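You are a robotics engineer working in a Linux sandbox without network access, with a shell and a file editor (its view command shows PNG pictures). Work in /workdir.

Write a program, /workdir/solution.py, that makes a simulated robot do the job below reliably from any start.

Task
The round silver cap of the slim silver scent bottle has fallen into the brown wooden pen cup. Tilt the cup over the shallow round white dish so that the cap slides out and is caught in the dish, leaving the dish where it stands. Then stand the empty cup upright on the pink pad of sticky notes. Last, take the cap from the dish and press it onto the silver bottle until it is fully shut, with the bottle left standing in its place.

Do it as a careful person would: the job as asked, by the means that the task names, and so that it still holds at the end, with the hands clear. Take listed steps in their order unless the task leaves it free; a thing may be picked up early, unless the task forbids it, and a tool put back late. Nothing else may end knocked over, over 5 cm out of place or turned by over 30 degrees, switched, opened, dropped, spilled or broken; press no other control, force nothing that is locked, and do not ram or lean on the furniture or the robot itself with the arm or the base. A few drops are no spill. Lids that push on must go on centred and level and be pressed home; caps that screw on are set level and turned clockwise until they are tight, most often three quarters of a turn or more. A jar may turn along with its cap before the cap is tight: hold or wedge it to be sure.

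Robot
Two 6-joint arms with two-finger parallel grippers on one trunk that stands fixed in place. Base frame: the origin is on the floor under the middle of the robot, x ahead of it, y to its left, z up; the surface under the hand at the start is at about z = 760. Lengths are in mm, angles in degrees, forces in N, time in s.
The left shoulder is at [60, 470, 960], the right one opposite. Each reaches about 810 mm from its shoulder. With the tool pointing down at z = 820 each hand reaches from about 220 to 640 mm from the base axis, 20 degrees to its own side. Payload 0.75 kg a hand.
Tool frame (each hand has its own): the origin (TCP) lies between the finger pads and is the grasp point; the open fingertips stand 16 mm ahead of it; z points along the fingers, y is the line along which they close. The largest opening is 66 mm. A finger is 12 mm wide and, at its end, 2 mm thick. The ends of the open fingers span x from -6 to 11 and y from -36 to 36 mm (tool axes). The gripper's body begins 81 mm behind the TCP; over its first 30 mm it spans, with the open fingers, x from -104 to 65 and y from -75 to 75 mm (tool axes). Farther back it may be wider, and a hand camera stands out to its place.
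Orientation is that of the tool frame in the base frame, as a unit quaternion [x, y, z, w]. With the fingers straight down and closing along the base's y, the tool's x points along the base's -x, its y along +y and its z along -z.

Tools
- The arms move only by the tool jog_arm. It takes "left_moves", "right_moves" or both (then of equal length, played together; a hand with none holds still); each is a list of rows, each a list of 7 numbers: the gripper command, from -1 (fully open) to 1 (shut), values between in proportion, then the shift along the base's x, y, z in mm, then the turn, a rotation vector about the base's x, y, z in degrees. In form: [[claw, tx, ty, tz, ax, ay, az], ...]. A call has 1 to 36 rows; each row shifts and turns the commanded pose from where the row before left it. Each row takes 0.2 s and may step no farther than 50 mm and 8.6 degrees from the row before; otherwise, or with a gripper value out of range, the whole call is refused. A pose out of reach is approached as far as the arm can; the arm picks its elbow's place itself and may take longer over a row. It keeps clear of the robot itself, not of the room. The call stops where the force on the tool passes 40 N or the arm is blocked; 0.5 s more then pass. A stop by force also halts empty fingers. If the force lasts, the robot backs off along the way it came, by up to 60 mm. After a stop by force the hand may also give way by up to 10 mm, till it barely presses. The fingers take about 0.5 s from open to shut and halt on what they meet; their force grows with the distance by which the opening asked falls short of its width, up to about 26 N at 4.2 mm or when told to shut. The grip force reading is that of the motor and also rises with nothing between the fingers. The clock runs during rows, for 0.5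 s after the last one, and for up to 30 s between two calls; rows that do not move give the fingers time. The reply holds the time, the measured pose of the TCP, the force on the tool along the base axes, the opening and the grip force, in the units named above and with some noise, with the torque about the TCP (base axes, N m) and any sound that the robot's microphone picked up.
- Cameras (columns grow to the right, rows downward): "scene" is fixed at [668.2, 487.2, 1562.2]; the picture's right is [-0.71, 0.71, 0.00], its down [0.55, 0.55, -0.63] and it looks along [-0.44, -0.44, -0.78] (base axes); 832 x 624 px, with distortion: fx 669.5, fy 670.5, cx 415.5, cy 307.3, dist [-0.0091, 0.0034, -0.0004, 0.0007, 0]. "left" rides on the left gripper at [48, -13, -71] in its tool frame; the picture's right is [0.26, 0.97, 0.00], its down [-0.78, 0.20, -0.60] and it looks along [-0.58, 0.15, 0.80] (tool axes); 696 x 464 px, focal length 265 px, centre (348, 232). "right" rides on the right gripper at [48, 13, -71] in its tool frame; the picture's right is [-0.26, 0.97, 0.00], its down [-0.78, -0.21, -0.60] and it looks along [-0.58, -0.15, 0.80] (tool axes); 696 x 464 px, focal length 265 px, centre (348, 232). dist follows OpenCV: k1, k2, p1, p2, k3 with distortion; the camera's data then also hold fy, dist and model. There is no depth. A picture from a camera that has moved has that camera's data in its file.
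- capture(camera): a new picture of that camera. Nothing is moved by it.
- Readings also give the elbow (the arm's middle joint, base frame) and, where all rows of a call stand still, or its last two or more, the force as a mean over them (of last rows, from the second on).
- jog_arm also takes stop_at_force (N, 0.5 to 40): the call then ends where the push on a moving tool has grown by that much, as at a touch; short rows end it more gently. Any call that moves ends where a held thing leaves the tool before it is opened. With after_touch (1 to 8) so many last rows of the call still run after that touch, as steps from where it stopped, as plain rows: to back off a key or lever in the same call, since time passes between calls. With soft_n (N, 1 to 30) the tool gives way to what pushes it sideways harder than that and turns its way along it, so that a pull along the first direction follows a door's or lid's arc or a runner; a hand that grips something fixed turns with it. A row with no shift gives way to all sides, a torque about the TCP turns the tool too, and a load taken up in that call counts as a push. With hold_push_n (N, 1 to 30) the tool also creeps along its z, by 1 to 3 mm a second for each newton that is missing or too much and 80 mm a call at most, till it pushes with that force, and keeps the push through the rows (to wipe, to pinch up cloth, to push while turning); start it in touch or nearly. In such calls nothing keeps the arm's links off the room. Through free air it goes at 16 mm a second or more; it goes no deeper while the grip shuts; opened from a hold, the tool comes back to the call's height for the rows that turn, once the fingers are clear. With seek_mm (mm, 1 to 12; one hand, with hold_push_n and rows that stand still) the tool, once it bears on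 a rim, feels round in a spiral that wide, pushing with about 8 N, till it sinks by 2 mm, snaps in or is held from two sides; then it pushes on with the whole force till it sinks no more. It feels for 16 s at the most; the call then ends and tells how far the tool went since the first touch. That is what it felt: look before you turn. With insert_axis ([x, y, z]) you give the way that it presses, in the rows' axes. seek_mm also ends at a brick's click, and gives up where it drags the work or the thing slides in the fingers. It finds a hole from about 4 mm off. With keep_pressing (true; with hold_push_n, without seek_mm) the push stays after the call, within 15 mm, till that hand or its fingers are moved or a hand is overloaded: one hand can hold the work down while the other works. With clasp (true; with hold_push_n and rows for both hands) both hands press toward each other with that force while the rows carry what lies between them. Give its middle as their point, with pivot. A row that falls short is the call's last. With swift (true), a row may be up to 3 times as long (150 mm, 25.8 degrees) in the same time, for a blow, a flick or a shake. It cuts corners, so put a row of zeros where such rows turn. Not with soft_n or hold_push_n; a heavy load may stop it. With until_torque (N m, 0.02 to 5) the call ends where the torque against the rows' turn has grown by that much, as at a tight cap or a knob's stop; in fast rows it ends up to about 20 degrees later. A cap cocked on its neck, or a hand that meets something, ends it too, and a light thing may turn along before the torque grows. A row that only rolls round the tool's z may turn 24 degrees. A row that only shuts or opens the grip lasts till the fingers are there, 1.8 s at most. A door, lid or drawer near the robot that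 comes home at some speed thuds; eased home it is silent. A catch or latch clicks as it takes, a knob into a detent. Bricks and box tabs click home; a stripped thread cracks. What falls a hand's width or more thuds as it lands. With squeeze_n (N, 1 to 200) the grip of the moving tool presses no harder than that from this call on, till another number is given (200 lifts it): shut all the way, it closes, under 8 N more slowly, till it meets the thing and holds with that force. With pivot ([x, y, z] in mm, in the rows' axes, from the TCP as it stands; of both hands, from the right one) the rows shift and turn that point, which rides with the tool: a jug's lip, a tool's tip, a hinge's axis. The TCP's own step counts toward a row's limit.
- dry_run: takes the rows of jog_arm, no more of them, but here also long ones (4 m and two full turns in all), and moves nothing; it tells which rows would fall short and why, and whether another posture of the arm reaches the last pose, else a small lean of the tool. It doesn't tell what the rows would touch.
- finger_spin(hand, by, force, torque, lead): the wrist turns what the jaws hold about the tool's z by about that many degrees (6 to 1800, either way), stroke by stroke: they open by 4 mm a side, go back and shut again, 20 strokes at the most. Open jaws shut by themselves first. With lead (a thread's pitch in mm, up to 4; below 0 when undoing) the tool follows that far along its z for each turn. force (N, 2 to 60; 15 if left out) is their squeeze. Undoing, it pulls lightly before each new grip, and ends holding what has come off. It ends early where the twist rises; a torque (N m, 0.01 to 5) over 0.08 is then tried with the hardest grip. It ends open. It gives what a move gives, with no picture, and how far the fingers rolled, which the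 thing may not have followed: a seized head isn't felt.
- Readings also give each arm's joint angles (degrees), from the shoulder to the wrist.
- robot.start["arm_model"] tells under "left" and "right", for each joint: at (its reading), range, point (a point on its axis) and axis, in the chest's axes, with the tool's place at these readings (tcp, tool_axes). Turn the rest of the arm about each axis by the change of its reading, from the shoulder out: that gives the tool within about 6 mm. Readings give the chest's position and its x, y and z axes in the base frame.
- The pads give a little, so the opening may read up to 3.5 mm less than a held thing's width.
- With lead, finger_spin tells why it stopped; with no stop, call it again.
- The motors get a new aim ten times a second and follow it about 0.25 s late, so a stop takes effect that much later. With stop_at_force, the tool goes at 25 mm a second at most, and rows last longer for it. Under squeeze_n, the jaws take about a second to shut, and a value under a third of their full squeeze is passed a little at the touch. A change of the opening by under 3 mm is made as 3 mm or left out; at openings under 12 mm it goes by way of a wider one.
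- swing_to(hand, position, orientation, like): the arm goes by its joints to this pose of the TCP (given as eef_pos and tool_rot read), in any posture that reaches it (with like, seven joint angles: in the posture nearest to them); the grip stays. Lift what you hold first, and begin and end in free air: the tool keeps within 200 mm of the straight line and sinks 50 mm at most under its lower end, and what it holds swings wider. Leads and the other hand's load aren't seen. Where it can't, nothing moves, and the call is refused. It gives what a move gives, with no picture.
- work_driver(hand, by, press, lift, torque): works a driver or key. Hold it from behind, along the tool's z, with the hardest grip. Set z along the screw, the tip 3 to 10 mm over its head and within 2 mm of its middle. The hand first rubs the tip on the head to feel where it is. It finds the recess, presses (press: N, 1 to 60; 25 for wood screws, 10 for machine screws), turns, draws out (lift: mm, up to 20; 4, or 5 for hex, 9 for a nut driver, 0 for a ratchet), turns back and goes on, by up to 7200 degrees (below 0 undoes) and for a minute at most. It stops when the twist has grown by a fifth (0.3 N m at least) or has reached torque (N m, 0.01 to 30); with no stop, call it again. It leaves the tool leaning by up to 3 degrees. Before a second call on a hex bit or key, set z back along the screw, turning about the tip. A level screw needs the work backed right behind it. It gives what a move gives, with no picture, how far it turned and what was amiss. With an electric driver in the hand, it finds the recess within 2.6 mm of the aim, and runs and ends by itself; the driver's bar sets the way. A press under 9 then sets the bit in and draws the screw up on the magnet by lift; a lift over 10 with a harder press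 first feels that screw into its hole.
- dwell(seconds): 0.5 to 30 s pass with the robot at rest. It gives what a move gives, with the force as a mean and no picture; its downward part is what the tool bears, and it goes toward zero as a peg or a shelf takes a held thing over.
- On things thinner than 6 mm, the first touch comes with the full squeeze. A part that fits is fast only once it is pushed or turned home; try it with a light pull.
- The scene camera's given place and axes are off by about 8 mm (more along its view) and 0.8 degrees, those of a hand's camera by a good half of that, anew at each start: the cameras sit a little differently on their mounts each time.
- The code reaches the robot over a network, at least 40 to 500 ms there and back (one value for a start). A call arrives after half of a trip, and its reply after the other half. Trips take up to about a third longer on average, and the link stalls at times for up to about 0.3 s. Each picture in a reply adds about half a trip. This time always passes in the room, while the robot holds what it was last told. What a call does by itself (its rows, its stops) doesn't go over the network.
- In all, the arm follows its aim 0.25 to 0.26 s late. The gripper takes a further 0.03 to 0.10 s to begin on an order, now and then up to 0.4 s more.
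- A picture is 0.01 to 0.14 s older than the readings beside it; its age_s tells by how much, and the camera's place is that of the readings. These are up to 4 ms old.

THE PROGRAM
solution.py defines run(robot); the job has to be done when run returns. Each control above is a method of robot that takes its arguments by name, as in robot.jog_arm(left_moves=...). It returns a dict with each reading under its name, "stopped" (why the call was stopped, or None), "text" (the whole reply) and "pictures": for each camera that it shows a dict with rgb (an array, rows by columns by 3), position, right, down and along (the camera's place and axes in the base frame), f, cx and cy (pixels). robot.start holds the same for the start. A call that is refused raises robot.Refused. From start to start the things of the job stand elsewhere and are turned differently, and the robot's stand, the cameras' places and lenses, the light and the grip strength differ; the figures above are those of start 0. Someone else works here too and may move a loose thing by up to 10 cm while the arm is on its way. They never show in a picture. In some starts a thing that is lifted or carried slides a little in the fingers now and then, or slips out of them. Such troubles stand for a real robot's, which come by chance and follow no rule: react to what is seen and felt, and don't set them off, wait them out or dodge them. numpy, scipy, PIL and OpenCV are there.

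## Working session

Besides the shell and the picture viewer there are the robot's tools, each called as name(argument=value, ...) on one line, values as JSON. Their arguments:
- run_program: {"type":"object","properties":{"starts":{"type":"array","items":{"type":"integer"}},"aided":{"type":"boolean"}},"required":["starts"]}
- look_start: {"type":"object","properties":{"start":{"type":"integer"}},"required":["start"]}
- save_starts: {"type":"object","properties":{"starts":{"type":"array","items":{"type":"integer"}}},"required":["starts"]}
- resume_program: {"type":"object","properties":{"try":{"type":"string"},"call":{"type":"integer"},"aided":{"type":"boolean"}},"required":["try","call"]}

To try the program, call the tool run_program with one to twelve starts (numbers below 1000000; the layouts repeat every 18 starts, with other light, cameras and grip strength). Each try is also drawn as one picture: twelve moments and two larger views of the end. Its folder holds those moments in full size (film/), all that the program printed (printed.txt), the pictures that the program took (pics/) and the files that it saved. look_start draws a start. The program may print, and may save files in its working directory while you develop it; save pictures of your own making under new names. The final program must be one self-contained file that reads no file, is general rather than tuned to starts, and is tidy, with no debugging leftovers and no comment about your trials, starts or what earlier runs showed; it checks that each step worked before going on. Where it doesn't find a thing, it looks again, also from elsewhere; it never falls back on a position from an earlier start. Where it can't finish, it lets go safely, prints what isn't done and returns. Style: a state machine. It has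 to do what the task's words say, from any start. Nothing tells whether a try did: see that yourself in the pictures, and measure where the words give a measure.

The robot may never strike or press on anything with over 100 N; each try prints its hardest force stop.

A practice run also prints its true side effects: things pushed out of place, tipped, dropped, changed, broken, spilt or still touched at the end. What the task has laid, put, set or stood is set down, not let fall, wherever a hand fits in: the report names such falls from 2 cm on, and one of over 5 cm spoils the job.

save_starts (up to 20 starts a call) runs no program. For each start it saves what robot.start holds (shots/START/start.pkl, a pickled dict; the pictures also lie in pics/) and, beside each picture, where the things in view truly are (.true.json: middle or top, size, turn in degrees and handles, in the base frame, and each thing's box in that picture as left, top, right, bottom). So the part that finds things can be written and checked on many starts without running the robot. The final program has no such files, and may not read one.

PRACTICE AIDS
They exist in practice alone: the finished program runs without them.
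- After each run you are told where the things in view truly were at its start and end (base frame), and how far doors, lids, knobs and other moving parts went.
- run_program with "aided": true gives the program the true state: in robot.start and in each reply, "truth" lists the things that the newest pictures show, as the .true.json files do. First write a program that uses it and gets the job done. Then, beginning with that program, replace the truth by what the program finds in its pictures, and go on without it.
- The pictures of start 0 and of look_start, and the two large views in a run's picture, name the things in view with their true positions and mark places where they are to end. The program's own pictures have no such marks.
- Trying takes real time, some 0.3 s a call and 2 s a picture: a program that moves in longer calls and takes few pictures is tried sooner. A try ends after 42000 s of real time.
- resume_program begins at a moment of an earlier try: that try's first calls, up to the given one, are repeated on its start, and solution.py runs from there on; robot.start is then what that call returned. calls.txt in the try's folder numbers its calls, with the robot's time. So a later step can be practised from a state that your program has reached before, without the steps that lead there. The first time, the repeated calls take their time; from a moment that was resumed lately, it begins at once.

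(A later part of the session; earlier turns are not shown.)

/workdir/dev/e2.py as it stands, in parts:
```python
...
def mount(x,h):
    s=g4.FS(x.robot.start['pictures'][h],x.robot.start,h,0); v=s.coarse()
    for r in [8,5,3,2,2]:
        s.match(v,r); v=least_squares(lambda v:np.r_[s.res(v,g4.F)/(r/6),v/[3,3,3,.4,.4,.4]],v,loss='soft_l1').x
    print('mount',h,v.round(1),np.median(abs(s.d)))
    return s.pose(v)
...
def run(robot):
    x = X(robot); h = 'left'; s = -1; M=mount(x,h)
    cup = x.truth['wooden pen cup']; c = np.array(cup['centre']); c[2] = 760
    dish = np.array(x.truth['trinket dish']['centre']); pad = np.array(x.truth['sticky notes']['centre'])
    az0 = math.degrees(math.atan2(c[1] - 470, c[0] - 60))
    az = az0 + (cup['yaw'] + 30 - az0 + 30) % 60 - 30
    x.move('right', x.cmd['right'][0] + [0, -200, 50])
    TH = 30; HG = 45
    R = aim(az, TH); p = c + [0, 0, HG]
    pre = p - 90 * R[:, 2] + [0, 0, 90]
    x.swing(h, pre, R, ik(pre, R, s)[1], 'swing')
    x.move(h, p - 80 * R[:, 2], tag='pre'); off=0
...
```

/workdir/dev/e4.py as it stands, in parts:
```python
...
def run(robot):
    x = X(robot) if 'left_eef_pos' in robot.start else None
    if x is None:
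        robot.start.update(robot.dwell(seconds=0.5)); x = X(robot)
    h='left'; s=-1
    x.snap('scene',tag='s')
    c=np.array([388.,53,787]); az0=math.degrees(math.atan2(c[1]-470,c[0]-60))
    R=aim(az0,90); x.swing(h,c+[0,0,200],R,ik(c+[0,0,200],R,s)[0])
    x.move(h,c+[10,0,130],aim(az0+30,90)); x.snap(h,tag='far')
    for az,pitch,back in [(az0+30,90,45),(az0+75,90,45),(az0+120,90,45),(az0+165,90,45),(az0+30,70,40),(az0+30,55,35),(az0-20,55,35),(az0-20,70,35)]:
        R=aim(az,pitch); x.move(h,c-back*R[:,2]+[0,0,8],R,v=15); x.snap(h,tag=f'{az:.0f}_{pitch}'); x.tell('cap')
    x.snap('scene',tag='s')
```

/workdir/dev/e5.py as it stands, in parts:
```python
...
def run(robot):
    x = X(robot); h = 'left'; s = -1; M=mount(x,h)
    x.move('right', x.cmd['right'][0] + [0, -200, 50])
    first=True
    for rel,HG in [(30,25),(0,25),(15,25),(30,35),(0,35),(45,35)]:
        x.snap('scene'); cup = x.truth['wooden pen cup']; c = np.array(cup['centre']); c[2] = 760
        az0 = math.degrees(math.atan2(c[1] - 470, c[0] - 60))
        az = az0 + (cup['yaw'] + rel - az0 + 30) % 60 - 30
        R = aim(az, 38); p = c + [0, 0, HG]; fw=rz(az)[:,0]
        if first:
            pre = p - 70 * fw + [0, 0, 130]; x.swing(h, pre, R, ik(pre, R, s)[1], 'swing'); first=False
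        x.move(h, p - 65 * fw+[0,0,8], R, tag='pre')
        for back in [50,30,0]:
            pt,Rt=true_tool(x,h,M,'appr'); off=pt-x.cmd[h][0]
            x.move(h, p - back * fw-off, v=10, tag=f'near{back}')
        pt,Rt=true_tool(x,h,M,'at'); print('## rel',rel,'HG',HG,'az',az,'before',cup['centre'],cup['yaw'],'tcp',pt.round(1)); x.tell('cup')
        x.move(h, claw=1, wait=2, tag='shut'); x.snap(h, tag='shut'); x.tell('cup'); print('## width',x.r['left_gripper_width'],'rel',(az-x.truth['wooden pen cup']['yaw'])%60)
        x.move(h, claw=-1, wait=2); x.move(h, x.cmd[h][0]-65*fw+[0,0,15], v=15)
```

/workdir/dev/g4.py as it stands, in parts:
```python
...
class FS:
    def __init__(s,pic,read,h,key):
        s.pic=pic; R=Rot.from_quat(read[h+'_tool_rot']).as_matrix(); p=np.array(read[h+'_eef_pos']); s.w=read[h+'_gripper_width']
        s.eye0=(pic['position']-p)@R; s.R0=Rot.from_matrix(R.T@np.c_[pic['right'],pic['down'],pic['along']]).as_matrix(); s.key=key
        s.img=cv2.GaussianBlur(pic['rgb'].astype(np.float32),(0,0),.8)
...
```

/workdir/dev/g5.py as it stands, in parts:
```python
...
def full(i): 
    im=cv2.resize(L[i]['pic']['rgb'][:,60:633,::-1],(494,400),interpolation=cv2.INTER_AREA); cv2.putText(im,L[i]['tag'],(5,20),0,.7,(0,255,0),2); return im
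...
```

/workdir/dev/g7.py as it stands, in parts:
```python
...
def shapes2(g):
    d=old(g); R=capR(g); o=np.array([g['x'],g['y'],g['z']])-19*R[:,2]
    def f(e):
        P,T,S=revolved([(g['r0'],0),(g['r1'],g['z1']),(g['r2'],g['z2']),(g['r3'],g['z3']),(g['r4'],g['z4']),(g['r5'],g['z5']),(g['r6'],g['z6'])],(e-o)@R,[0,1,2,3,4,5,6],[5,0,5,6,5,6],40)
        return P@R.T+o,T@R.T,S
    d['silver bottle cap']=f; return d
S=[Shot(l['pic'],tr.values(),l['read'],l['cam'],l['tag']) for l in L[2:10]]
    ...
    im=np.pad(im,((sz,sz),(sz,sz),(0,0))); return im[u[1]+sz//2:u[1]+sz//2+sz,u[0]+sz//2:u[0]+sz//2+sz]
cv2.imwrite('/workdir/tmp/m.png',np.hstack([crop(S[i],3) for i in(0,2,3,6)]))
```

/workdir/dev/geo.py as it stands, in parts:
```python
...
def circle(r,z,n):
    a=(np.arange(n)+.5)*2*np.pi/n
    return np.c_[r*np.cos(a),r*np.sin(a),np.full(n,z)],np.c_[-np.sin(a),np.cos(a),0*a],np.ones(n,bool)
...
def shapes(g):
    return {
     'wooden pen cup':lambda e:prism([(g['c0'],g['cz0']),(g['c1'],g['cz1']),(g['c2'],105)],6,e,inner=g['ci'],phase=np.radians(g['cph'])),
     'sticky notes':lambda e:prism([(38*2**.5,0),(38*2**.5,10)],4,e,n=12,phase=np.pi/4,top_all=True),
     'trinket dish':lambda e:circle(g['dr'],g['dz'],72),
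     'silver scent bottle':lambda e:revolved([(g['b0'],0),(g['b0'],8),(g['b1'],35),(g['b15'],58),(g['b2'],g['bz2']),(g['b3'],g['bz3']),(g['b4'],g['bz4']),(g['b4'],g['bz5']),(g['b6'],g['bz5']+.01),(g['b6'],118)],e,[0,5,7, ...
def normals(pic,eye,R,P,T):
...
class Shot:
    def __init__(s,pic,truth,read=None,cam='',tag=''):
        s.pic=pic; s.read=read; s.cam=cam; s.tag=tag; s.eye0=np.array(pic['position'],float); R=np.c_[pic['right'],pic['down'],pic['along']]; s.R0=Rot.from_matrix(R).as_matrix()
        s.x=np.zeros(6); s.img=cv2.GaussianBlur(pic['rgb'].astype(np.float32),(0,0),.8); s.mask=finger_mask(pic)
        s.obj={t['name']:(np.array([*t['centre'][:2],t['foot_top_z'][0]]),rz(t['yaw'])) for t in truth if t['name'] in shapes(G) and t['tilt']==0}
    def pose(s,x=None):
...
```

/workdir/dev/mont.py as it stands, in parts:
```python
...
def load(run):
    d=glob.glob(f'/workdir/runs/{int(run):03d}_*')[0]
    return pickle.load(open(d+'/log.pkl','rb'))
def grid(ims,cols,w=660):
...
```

```bash
mkdir -p /workdir/src; cd /workdir/src; cat > a_base.py <<'E'
"""Pour the scent bottle's cap from the pen cup into the dish, stand the cup on the
sticky notes, and press the cap onto the bottle.

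Lengths are in mm and angles in degrees. A pose is a 4 x 4 matrix in the base frame.
A thing's own frame has its origin in the middle of its foot and z along its axis.
"""
import itertools
import math

import cv2
import numpy as np
from scipy.spatial.transform import Rotation

TABLE = 760.0
UP = np.array([0.0, 0.0, 1.0])


# ---------------------------------------------------------------- rigid motions

def turn(vector):
    return cv2.Rodrigues(np.radians(np.asarray(vector, float)))[0]


def turn_vector(rotation):
    return Rotation.from_matrix(rotation).as_rotvec(degrees=True)


def about_x(angle):
    c, s = math.cos(math.radians(angle)), math.sin(math.radians(angle))
    return np.array([[1, 0, 0], [0, c, -s], [0, s, c]])


def about_y(angle):
    c, s = math.cos(math.radians(angle)), math.sin(math.radians(angle))
    return np.array([[c, 0, s], [0, 1, 0], [-s, 0, c]])


def about_z(angle):
    c, s = math.cos(math.radians(angle)), math.sin(math.radians(angle))
    return np.array([[c, -s, 0], [s, c, 0], [0, 0, 1]])


def aim(heading, pitch, roll=0.0):
    """Axes whose z has this heading and points down by pitch."""
    return about_z(heading) @ about_y(90 + pitch) @ about_z(roll)


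def pose(place=(0, 0, 0), axes=None):
    result = np.eye(4)
    result[:3, 3] = place
    if axes is not None:
        result[:3, :3] = axes
    return result


def inverse(frame):
    return pose(-frame[:3, 3] @ frame[:3, :3], frame[:3, :3].T)


def carry(frame, points):
    return np.asarray(points, float) @ frame[:3, :3].T + frame[:3, 3]


def shifted(frame, shift):
    return pose(frame[:3, 3] + shift, frame[:3, :3])


def turned(frame, rotation, pivot):
    return pose(pivot + rotation @ (frame[:3, 3] - pivot), rotation @ frame[:3, :3])


def difference(start, end):
    """The shift and the rotation vector that lead from one pose to another."""
    return end[:3, 3] - start[:3, 3], turn_vector(end[:3, :3] @ start[:3, :3].T)


def size(vector):
    return float(np.linalg.norm(vector))


def unit(vector):
    return vector / max(size(vector), 1e-9)


def wrap(angle, period=360.0):
    return (angle + period / 2) % period - period / 2


def heading_of(vector):
    return math.degrees(math.atan2(vector[1], vector[0]))


def angle_between(a, b):
    return math.degrees(math.acos(np.clip(unit(a) @ unit(b), -1, 1)))


def align(a, b):
    """The smallest rotation that takes direction a to direction b."""
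    return turn(unit(np.cross(a, b)) * angle_between(a, b))


E
cat > b_shapes.py <<'E'
# ---------------------------------------------------------------- shapes
# outline(eye) gives the edges seen from eye, in the thing's frame: points and tangents.

def line_points(start, end, count):
    along = (np.arange(count) + 0.5) / count
    return start + (end - start) * along[:, None], np.tile(unit(end - start), (count, 1))


def ring_points(radius, height, count, phase=0.0):
    a = phase + (np.arange(count) + 0.5) * 2 * np.pi / count
    return (np.c_[radius * np.cos(a), radius * np.sin(a), np.full(count, height)],
            np.c_[-np.sin(a), np.cos(a), np.zeros(count)])


def joined(parts):
    return np.vstack([p for p, _ in parts]), np.vstack([t for _, t in parts])


class Shape:
    """profile lists (radius, height) from the foot up; spacing is that of outline points."""

    def __init__(self, profile, spacing):
        self.profile = np.array(profile, float)
        self.spacing = spacing
        self.height = self.profile[-1, 1]
        self.radius = self.profile[:, 0].max()
        self.middle = UP * self.height / 2
        self.hull = np.vstack([ring_points(r, z, 12)[0] for r, z in self.profile])

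    def count(self, length):
        return max(1, round(length / self.spacing))


class Prism(Shape):
    """A convex solid whose sides face along x and at equal steps from there."""

    def __init__(self, profile, spacing, sides, rim):
        super().__init__(profile, spacing)
        self.sides, self.rim = sides, rim
        self.corners = np.array([ring_points(r, z, sides)[0] for r, z in self.profile])
        self.hull = self.corners.reshape(-1, 3)

    def outline(self, eye):
        here, after = self.corners, np.roll(self.corners, -1, axis=1)
        normals = np.cross(after[:-1] - here[:-1], here[1:] - here[:-1])
        facing = np.vstack([[eye[2] < 0] * self.sides, ((eye - here[:-1]) * normals).sum(2) > 0,
                            [eye[2] > self.height] * self.sides])
        edges = [(here[k, j], after[k, j]) for k, j in np.argwhere(facing[:-1] != facing[1:])]
        upright = facing[1:-1] != np.roll(facing[1:-1], 1, axis=1)
        edges += [(here[k, j], here[k + 1, j]) for k, j in np.argwhere(upright)]
        if eye[2] - self.height > 0.15 * size(eye):
            rim = ring_points(self.rim, self.height, self.sides)[0]
            edges += [(rim[j - 1], rim[j]) for j in range(self.sides) if facing[-2, j - 1]]
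        return joined([line_points(a, b, self.count(size(b - a))) for a, b in edges])


class Lathe(Shape):
    """A round solid; creases are the places in the profile that show as rings."""

    def __init__(self, profile, spacing, creases, sparse_below=0.0):
        super().__init__(profile, spacing)
        self.creases, self.sparse_below = creases, sparse_below

    def outline(self, eye):
        reach, facing = max(math.hypot(eye[0], eye[1]), 1e-6), math.atan2(eye[1], eye[0])
        parts = []
        for (r0, z0), (r1, z1) in zip(self.profile[:-1], self.profile[1:]):
            cosine = (r0 + (r1 - r0) / (z1 - z0) * (eye[2] - z0)) / reach
            if abs(cosine) < 1:
                thinning = 3 if z1 <= self.sparse_below else 1
                count = self.count(math.hypot(r1 - r0, z1 - z0) / thinning)
                for a in (facing - math.acos(cosine), facing + math.acos(cosine)):
                    out = np.array([math.cos(a), math.sin(a), 0])
                    parts.append(line_points(out * r0 + UP * z0, out * r1 + UP * z1, count))
        for radius, height in self.profile[self.creases]:
            thinning = 3 if height < self.sparse_below else 1
            parts.append(ring_points(radius, height, self.count(2 * np.pi * radius / thinning), facing))
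        points, tangents = joined(parts)
        rays = eye - points
        rays /= np.linalg.norm(rays, axis=1)[:, None]
        steps = points[:, None] + rays[:, None] * np.geomspace(0.6, self.height, 20)[None, :, None]
        wall = np.interp(steps[..., 2], self.profile[:, 1], self.profile[:, 0], left=0, right=0)
        seen = ~(np.hypot(steps[..., 0], steps[..., 1]) < wall - 0.1).any(1)
        return points[seen], tangents[seen]


class Bowl(Shape):
    """An open dish: its rim and, where the rim does not hide it, the edge of its floor."""

    def __init__(self, profile, spacing, floor):
        super().__init__(profile, spacing)
        self.floor = floor

    def outline(self, eye):
        points, tangents = ring_points(*self.floor, self.count(np.pi * self.floor[0]))
        crossing = points + (eye - points) * (self.height - self.floor[1]) / (eye[2] - self.floor[1])
        seen = (np.hypot(crossing[:, 0], crossing[:, 1]) < self.radius - 4) & (eye[2] > self.height)
        return joined([ring_points(self.radius, self.height, self.count(2 * np.pi * self.radius)),
                       (points[seen], tangents[seen])])


class Fingers:
    """The edges of both fingers near their tips, in the tool's frame."""
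    middle = np.array([3.0, 0.0, 16.0])

    def __init__(self, opening):
        half = opening / 2 - 0.1
        tip_front, tip_back = np.array([7.7, half, 16]), np.array([-2.0, half, 16])
        back, outer_tip = np.array([-16.6, half + 4, -25]), np.array([7.7, half + 2.3, 16])
        outer = np.array([14.1, half + 15.3, -15])
        edges = [(tip_front, tip_back, 0.1, 0.9, 8), (tip_back, back, 0.03, 1, 20), (outer_tip, outer, 0.04, 1, 20)]
        points, tangents = joined([line_points(a + (b - a) * s, a + (b - a) * e, n) for a, b, s, e, n in edges])
        wedge = np.array([tip_front, tip_back, outer_tip, tip_back + (back - tip_back) * 2.2,
                          outer_tip + (outer - outer_tip) * 2.2, [20, half + 3, -52]])
        mirror = np.array([1, -1, 1])
        self.edges = joined([(points, tangents), (points * mirror, tangents * mirror)])
        self.wedges = (wedge, wedge * mirror)

    def outline(self, eye):
        return self.edges


CUP = Prism([(27.8, 0), (38.4, 92.6), (29.3, 105)], 3.5, sides=6, rim=28.2)
PAD = Prism([(53.7, 0), (53.7, 10)], 4.0, sides=4, rim=53.7)
DISH = Bowl([(31, 0), (54, 23)], 4.0, floor=(30, 4))
BOTTLE = Lathe([(13.7, 0), (13.7, 8), (12.6, 35), (14.9, 58), (17.3, 74.2), (15.5, 91.2), (6.4, 101.7),
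                (6.4, 113.4), (4.5, 113.5), (4.5, 119)], 1.5, creases=[0, 5, 6, 7, 9], sparse_below=75)
CAP = Lathe([(8, 0), (12, 6.5), (8, 14.5), (12.5, 23), (12, 29), (3, 38)], 1.5, creases=[0, 1, 2, 3, 4, 5])


E
cat > c_vision.py <<'E'
# ---------------------------------------------------------------- fitting shapes to pictures

class View:
    """A picture, the pose of its camera, and the pixels that nothing known hides."""

    def __init__(self, picture, camera=None):
        if camera is None:
            axes = np.c_[picture["right"], picture["down"], picture["along"]]
            camera = pose(picture["position"], Rotation.from_matrix(axes).as_matrix())
        self.camera = camera
        self.focal = np.array([picture["f"], picture.get("fy", picture["f"])])
        self.centre = np.array([picture["cx"], picture["cy"]]) - 0.5
        self.distortion = picture.get("dist")
        self.image = cv2.GaussianBlur(np.asarray(picture["rgb"], np.float32), (0, 0), 0.8)
        self.free = np.zeros(self.image.shape[:2], np.uint8)
        self.free[3:-3, 3:-3] = 1
        dx, dy = (cv2.Sobel(self.image, cv2.CV_32F, *order) / 8 for order in ((1, 0), (0, 1)))
        self.tensor = np.dstack([(dx * dx - dy * dy).sum(2), 2 * (dx * dy).sum(2), (dx * dx + dy * dy).sum(2)])
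        self.grain = 3 * float(np.percentile(self.tensor[..., 2], 35)) + 2.0
        self.fields = {}

    @property
    def eye(self):
        return self.camera[:3, 3]

    def depths(self, points):
        return (points - self.eye) @ self.camera[:3, 2]

    def pixels(self, points):
        local = (np.asarray(points, float) - self.eye) @ self.camera[:3, :3]
        flat = local[..., :2] / np.maximum(local[..., 2:], 2.0)
        if self.distortion is not None:
            k1, k2, p1, p2, k3 = self.distortion
            x, y = np.clip(flat[..., 0], -2, 2), np.clip(flat[..., 1], -2, 2)
            r2 = x * x + y * y
            gain = 1 + r2 * (k1 + r2 * (k2 + r2 * k3))
            flat = np.stack([x * gain + 2 * p1 * x * y + p2 * (r2 + 2 * x * x),
                             y * gain + p1 * (r2 + 2 * y * y) + 2 * p2 * x * y], -1)
        return self.centre + self.focal * flat

    def ray(self, pixel):
        return unit(self.camera[:3, :3] @ np.r_[(pixel - self.centre) / self.focal, 1])

    def at_height(self, pixel, height):
        ray = self.ray(pixel)
        return self.eye + ray * (height - self.eye[2]) / min(ray[2], -1e-3)

    def region(self, points):
        """The pixels within the convex hull of the points."""
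        mask = np.zeros_like(self.free)
        corners = np.clip(self.pixels(points), -8000, 8000).round().astype(np.int32)
        return cv2.fillConvexPoly(mask, cv2.convexHull(corners), 1)

    def hide(self, points, margin=3):
        self.free[cv2.dilate(self.region(points), np.ones((2 * margin + 1,) * 2, np.uint8)) > 0] = 0
        self.fields = {}

    def shows(self, pixels):
        rows, columns = self.free.shape
        column, row = pixels[:, 0].round().clip(0, columns - 1), pixels[:, 1].round().clip(0, rows - 1)
        return self.free[row.astype(int), column.astype(int)] > 0

    def field(self, blur):
        """Edge directions as doubled angles, near unit length on clear edges of any contrast."""
        if blur not in self.fields:
            energy = cv2.GaussianBlur(self.tensor[..., 2], (0, 0), 2.0)
            field = self.tensor[..., :2] / (0.5 * (self.tensor[..., 2] + energy) + self.grain)[..., None]
            field *= self.free[..., None]
            self.fields[blur] = cv2.GaussianBlur(field, (0, 0), blur) if blur else field
        return self.fields[blur]

    def outline(self, shape, frame):
        """The shape's edge points, their pixels, and their normals in the picture."""
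        points, tangents = shape.outline(carry(inverse(frame), self.eye))
        points, tangents = carry(frame, points), tangents @ frame[:3, :3].T
        ahead = self.depths(points) > 15
        points, tangents = points[ahead], tangents[ahead]
        pixels = self.pixels(points)
        along = self.pixels(points + 0.2 * tangents) - pixels
        along /= np.linalg.norm(along, axis=1)[:, None] + 1e-9
        return points, pixels, np.c_[along[:, 1], -along[:, 0]]

    def nearest_edges(self, pixels, normals, reach):
        """How far along each normal the most likely edge lies, and a weight for it."""
        offsets = np.arange(-reach - 1, reach + 1.01, 0.5)
        lines = pixels[:, None] + normals[:, None] * offsets[None, :, None]
        sideways = np.c_[-normals[:, 1], normals[:, 0]][:, None]
        profile = sum(cv2.remap(self.image, (lines + k * sideways).astype(np.float32), None, cv2.INTER_CUBIC,
                                borderMode=cv2.BORDER_REPLICATE) for k in (-1.3, 0, 1.3)) / 3
        slope = np.linalg.norm(profile[:, 2:] - profile[:, :-2], axis=2)
        before, here, after = slope[:, :-2], slope[:, 1:-1], slope[:, 2:]
        offsets = offsets[2:-2]
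        merit = np.sqrt(here) * ((here > before) & (here >= after)) * np.exp(-1.1 * (offsets / reach) ** 2)
        best = np.arange(len(pixels)), merit.argmax(1)
        a, b, c = before[best], here[best], after[best]
        found = merit[best] > 0
        distance = offsets[best[1]] + found * 0.25 * (a - c) / np.minimum(a - 2 * b + c, -1e-6)
        return distance, found * b * b / (b * b + 4 * self.grain)

    def agreement(self, shape, frame):
        """How well the picture's edges follow the outline (about 0 to 1), and the share in sight."""
        _, pixels, normals = self.outline(shape, frame)
        seen = self.shows(pixels)
        if seen.sum() < 12:
            return 0.0, 0.0
        sampled = cv2.remap(self.field(0), pixels[seen][None].astype(np.float32), None, cv2.INTER_LINEAR)[0]
        return float((sampled * doubled(normals[seen])).sum(1).mean()), float(seen.mean())


def doubled(normals):
    return np.c_[normals[:, 0] ** 2 - normals[:, 1] ** 2, 2 * normals[:, 0] * normals[:, 1]]


def sweep(view, shape, seeds, reach, keep, blur=1.5):
    """Slides each seed's outline over the picture by up to reach pixels; gives the best poses."""
    field = np.pad(view.field(blur), ((2 * reach,) * 2, (2 * reach,) * 2, (0, 0)))
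    width = 2 * reach + 1
    peaks = []
    for seed in seeds:
        _, pixels, normals = view.outline(shape, seed)
        corners = pixels.round().astype(int) + reach
        inside = ((corners >= 0) & (corners + width <= field.shape[1::-1])).all(1)
        if inside.sum() < 12:
            continue
        stride = 1 + inside.sum() // 130
        corners, weights = corners[inside][::stride], doubled(normals[inside][::stride]).astype(np.float32)
        total = np.zeros((width, width), np.float32)
        for (x, y), weight in zip(corners, weights):
            total += cv2.transform(field[y:y + width, x:x + width], weight[None])
        total *= stride / len(pixels)
        middle = carry(seed, shape.middle)
        for _ in range(2):
            _, score, _, spot = cv2.minMaxLoc(total)
            ray = view.ray(view.pixels(middle) + np.array(spot) - reach)
            peaks.append((score, shifted(seed, view.eye + ray * size(middle - view.eye) - middle)))
            cv2.circle(total, spot, 6, -1.0, -1)
    return [frame for _, frame in sorted(peaks, key=lambda peak: -peak[0])[:keep]]


class Prior:
    """Where a shape's middle is expected and how it lies, with spreads along the given axes."""

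    def __init__(self, frame, place, tilt, axes=None):
        self.frame = frame
        axes = np.eye(3) if axes is None else axes
        self.weights = np.zeros((6, 6))
        self.weights[:3, :3] = axes.T / np.broadcast_to(place, 3)[:, None]
        self.weights[3:, 3:] = axes.T / np.broadcast_to(tilt, 3)[:, None]

    def misfit(self, shape, frame):
        """The weighted departure of a pose; a turn about the shape's own axis does not count."""
        lean = turn_vector(align(self.frame[:3, 2], frame[:3, 2]))
        return self.weights @ np.r_[carry(frame, shape.middle) - carry(self.frame, shape.middle), lean]


def refine(views, shape, frame, prior, reaches=(5, 4, 3, 2, 2, 1.5)):
    """Moves a pose until the shape's outline lies on the edges of all views."""
    for reach in reaches:
        middle = carry(frame, shape.middle)
        rows, gaps, weights = [np.zeros((0, 6))], [[]], [[]]
        for view in views:
            points, pixels, normals = view.outline(shape, frame)
            seen = view.shows(pixels)
            if seen.sum() < 8:
                continue
            points, pixels, normals = points[seen], pixels[seen], normals[seen]
            gap, weight = view.nearest_edges(pixels, normals, reach)
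            slope = np.stack([((view.pixels(points + step) - pixels) * normals).sum(1) * 10
                              for step in np.eye(3) / 10], 1)
            rows.append(np.c_[slope, np.radians(np.cross(points - middle, slope))])
            gaps.append(gap)
            weights.append(weight)
        rows, gaps, weights = np.vstack(rows), np.concatenate(gaps), np.concatenate(weights)
        spin = np.r_[0, 0, 0, frame[:3, 2]] * (0.05 if isinstance(shape, Prism) else 10)
        pull = prior.weights.T @ prior.misfit(shape, frame)
        stiffness = prior.weights.T @ prior.weights + np.outer(spin, spin) + 1e-4 * np.eye(6)
        step = np.zeros(6)
        for scale in (1.0, 0.5, 0.3, 0.25):
            trust = weights / (1 + ((gaps - rows @ step) / (scale * reach)) ** 2) / (0.5 * reach) ** 2
            step = np.linalg.solve(rows.T @ (rows * trust[:, None]) + stiffness, rows.T @ (trust * gaps) - pull)
        frame = shifted(turned(frame, turn(step[3:]), middle), step[:3])
    return frame


E
cat > /workdir/dev/lib.py <<'E'
import sys,glob,pickle,json,types,time,os
import numpy as np, cv2
np.set_printoptions(suppress=True,linewidth=200,precision=2)
def source(): return ''.join(open(f).read() for f in sorted(glob.glob('/workdir/src/[a-z]_*.py')))
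S=types.ModuleType('S'); exec(compile(source(),'src','exec'),S.__dict__)
globals().update({k:v for k,v in S.__dict__.items() if not k.startswith('__')})
def rundir(run): return glob.glob(f'/workdir/runs/{int(run):03d}_*')[0]
def load(run): return pickle.load(open(rundir(run)+'/log.pkl','rb'))
def shot(s):
    d=pickle.load(open(f'/workdir/shots/{s}/start.pkl','rb'))
    return d,{t['name']:t for c in('left','right','scene') for t in json.load(open(f'/workdir/shots/{s}/pics/000_{c}.true.json'))['things']}
NAMES=dict(cup='wooden pen cup',dish='trinket dish',pad='sticky notes',bottle='silver scent bottle',cap='silver bottle cap')
def tpose(t): return pose([*t['centre'][:2],t['foot_top_z'][0]],about_z(t['yaw']))
def draw(view,items,at=None,z=3,w=400,h=400,text='',gamma=1):
    im=np.clip(255*(view.image[:,:,::-1]/255)**gamma,0,255).astype(np.uint8); im[view.free==0]//=2
    c=view.pixels(np.array(at,float)) if at is not None else np.array(im.shape[1::-1])/2
    o=np.array([w/2,h/2])-c*z; im=cv2.warpAffine(im,np.c_[np.eye(2)*z,o],(w,h),flags=cv2.INTER_CUBIC)
    for k,(sh,f) in enumerate(items):
        _,u,_=view.outline(sh,f)
        for a in u[view.shows(u)]: cv2.circle(im,tuple(((a*z+o)*16).astype(int)),14,[(0,255,0),(0,0,255),(255,128,0),(0,255,255)][k%4],-1,cv2.LINE_AA,4)
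    cv2.putText(im,text,(4,16),0,.5,(0,255,255),1,cv2.LINE_AA); return im
def sheet(ims,cols,path='/workdir/tmp/m.png'):
    ims=list(ims)
    while len(ims)%cols: ims.append(np.zeros_like(ims[0]))
    cv2.imwrite(path,np.vstack([np.hstack(ims[i:i+cols]) for i in range(0,len(ims),cols)]))
def tool_of(read,h): return pose(read[h+'_eef_pos'],Rotation.from_quat(read[h+'_tool_rot']).as_matrix())
def mount_of(start,h):
    v=View(start['pictures'][h]); T=tool_of(start,h); F=Fingers(start[h+'_gripper_width'])
    pr=Prior(T,5,.5); best=None
    for c in sweep(v,F,[shifted(T,d*unit(T[:3,3]-v.eye)) for d in(-10,-6,-3,0,3,6,10)],35,3):
        c=refine([v],F,c,pr); a=v.agreement(F,c)[0]
        if best is None or a>best[0]: best=(a,c)
    return T,best[1],best[0]
def hand_view(l,corr):
    h=l['cam']; T=tool_of(l['read'],h); v=View(l['pic']); v.camera=T@corr@inverse(T)@v.camera
    for w in Fingers(l['read'][h+'_gripper_width']).wedges: v.hide(carry(T,w))
    return v
E
cd /workdir/dev; cat > t1.py <<'E'
from lib import *
st,tr=shot(0); T,T2,a=mount_of(st,'left'); corr=inverse(T2)@T; print(a,corr[:3,3])
L=load(7); ims=[]; c=np.array([388,53,787.]); out=[]
for l in L[1:10]:
    t=time.time(); v=hand_view(l,corr)
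    seeds=[pose(c-19*aim(az,el)[:,2],aim(az,el)) for az in range(0,360,15) for el in(-25,0,25)]
    res=[]
    for f in sweep(v,CAP,seeds,30,8):
        f=refine([v],CAP,f,Prior(f,6,15)); res.append((v.agreement(CAP,f)[0],f))
    res.sort(key=lambda r:-r[0]); a,f=res[0]; out.append((v,f))
    print(l['tag'],round(v.grain,1),[round(r[0],2) for r in res],carry(f,CAP.middle),round(heading_of(f[:3,2])),round(angle_between(f[:3,2],UP)),round(time.time()-t,2))
    ims.append(draw(v,[(CAP,f)],carry(f,CAP.middle),3,390,330,l['tag']))
sheet(ims,5)
E
python3 t1.py
```

```text
1.237850910296923 [-2.36  3.56 -3.13]
far 4.8 [0.51, 0.48, 0.47, 0.43, 0.43, 0.41, 0.4, 0.4] [390.39  56.19 777.49] 17 108 0.24
-22_90 4.7 [0.53, 0.53, 0.43, 0.43, 0.4, 0.4, 0.39, 0.37] [386.26  56.73 793.17] 18 119 0.22
23_90 4.0 [0.73, 0.68, 0.64, 0.6, 0.52, 0.5, 0.48, 0.41] [383.43  57.17 786.29] -140 61 0.24
68_90 4.1 [0.62, 0.49, 0.45, 0.43, 0.42, 0.39, 0.35, 0.29] [389.43  53.99 795.02] 17 114 0.24
113_90 3.9 [0.47, 0.43, 0.42, 0.39, 0.38, 0.36, 0.36, 0.36] [389.65  56.5  789.04] 18 115 0.24
-22_70 4.5 [0.83, 0.67, 0.62, 0.58, 0.57, 0.49, 0.45, 0.43] [383.68  60.9  791.87] 19 115 0.23
-22_55 3.9 [0.75, 0.71, 0.63, 0.62, 0.56, 0.56, 0.53, 0.5] [387.75  53.81 785.97] 155 64 0.22
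-72_55 4.0 [0.7, 0.64, 0.54, 0.53, 0.51, 0.46, 0.44, 0.35] [392.86  61.12 786.31] 130 60 0.22
-72_70 4.1 [0.54, 0.5, 0.48, 0.48, 0.38, 0.38, 0.36, 0.33] [395.5   59.93 786.52] 134 68 0.23
```

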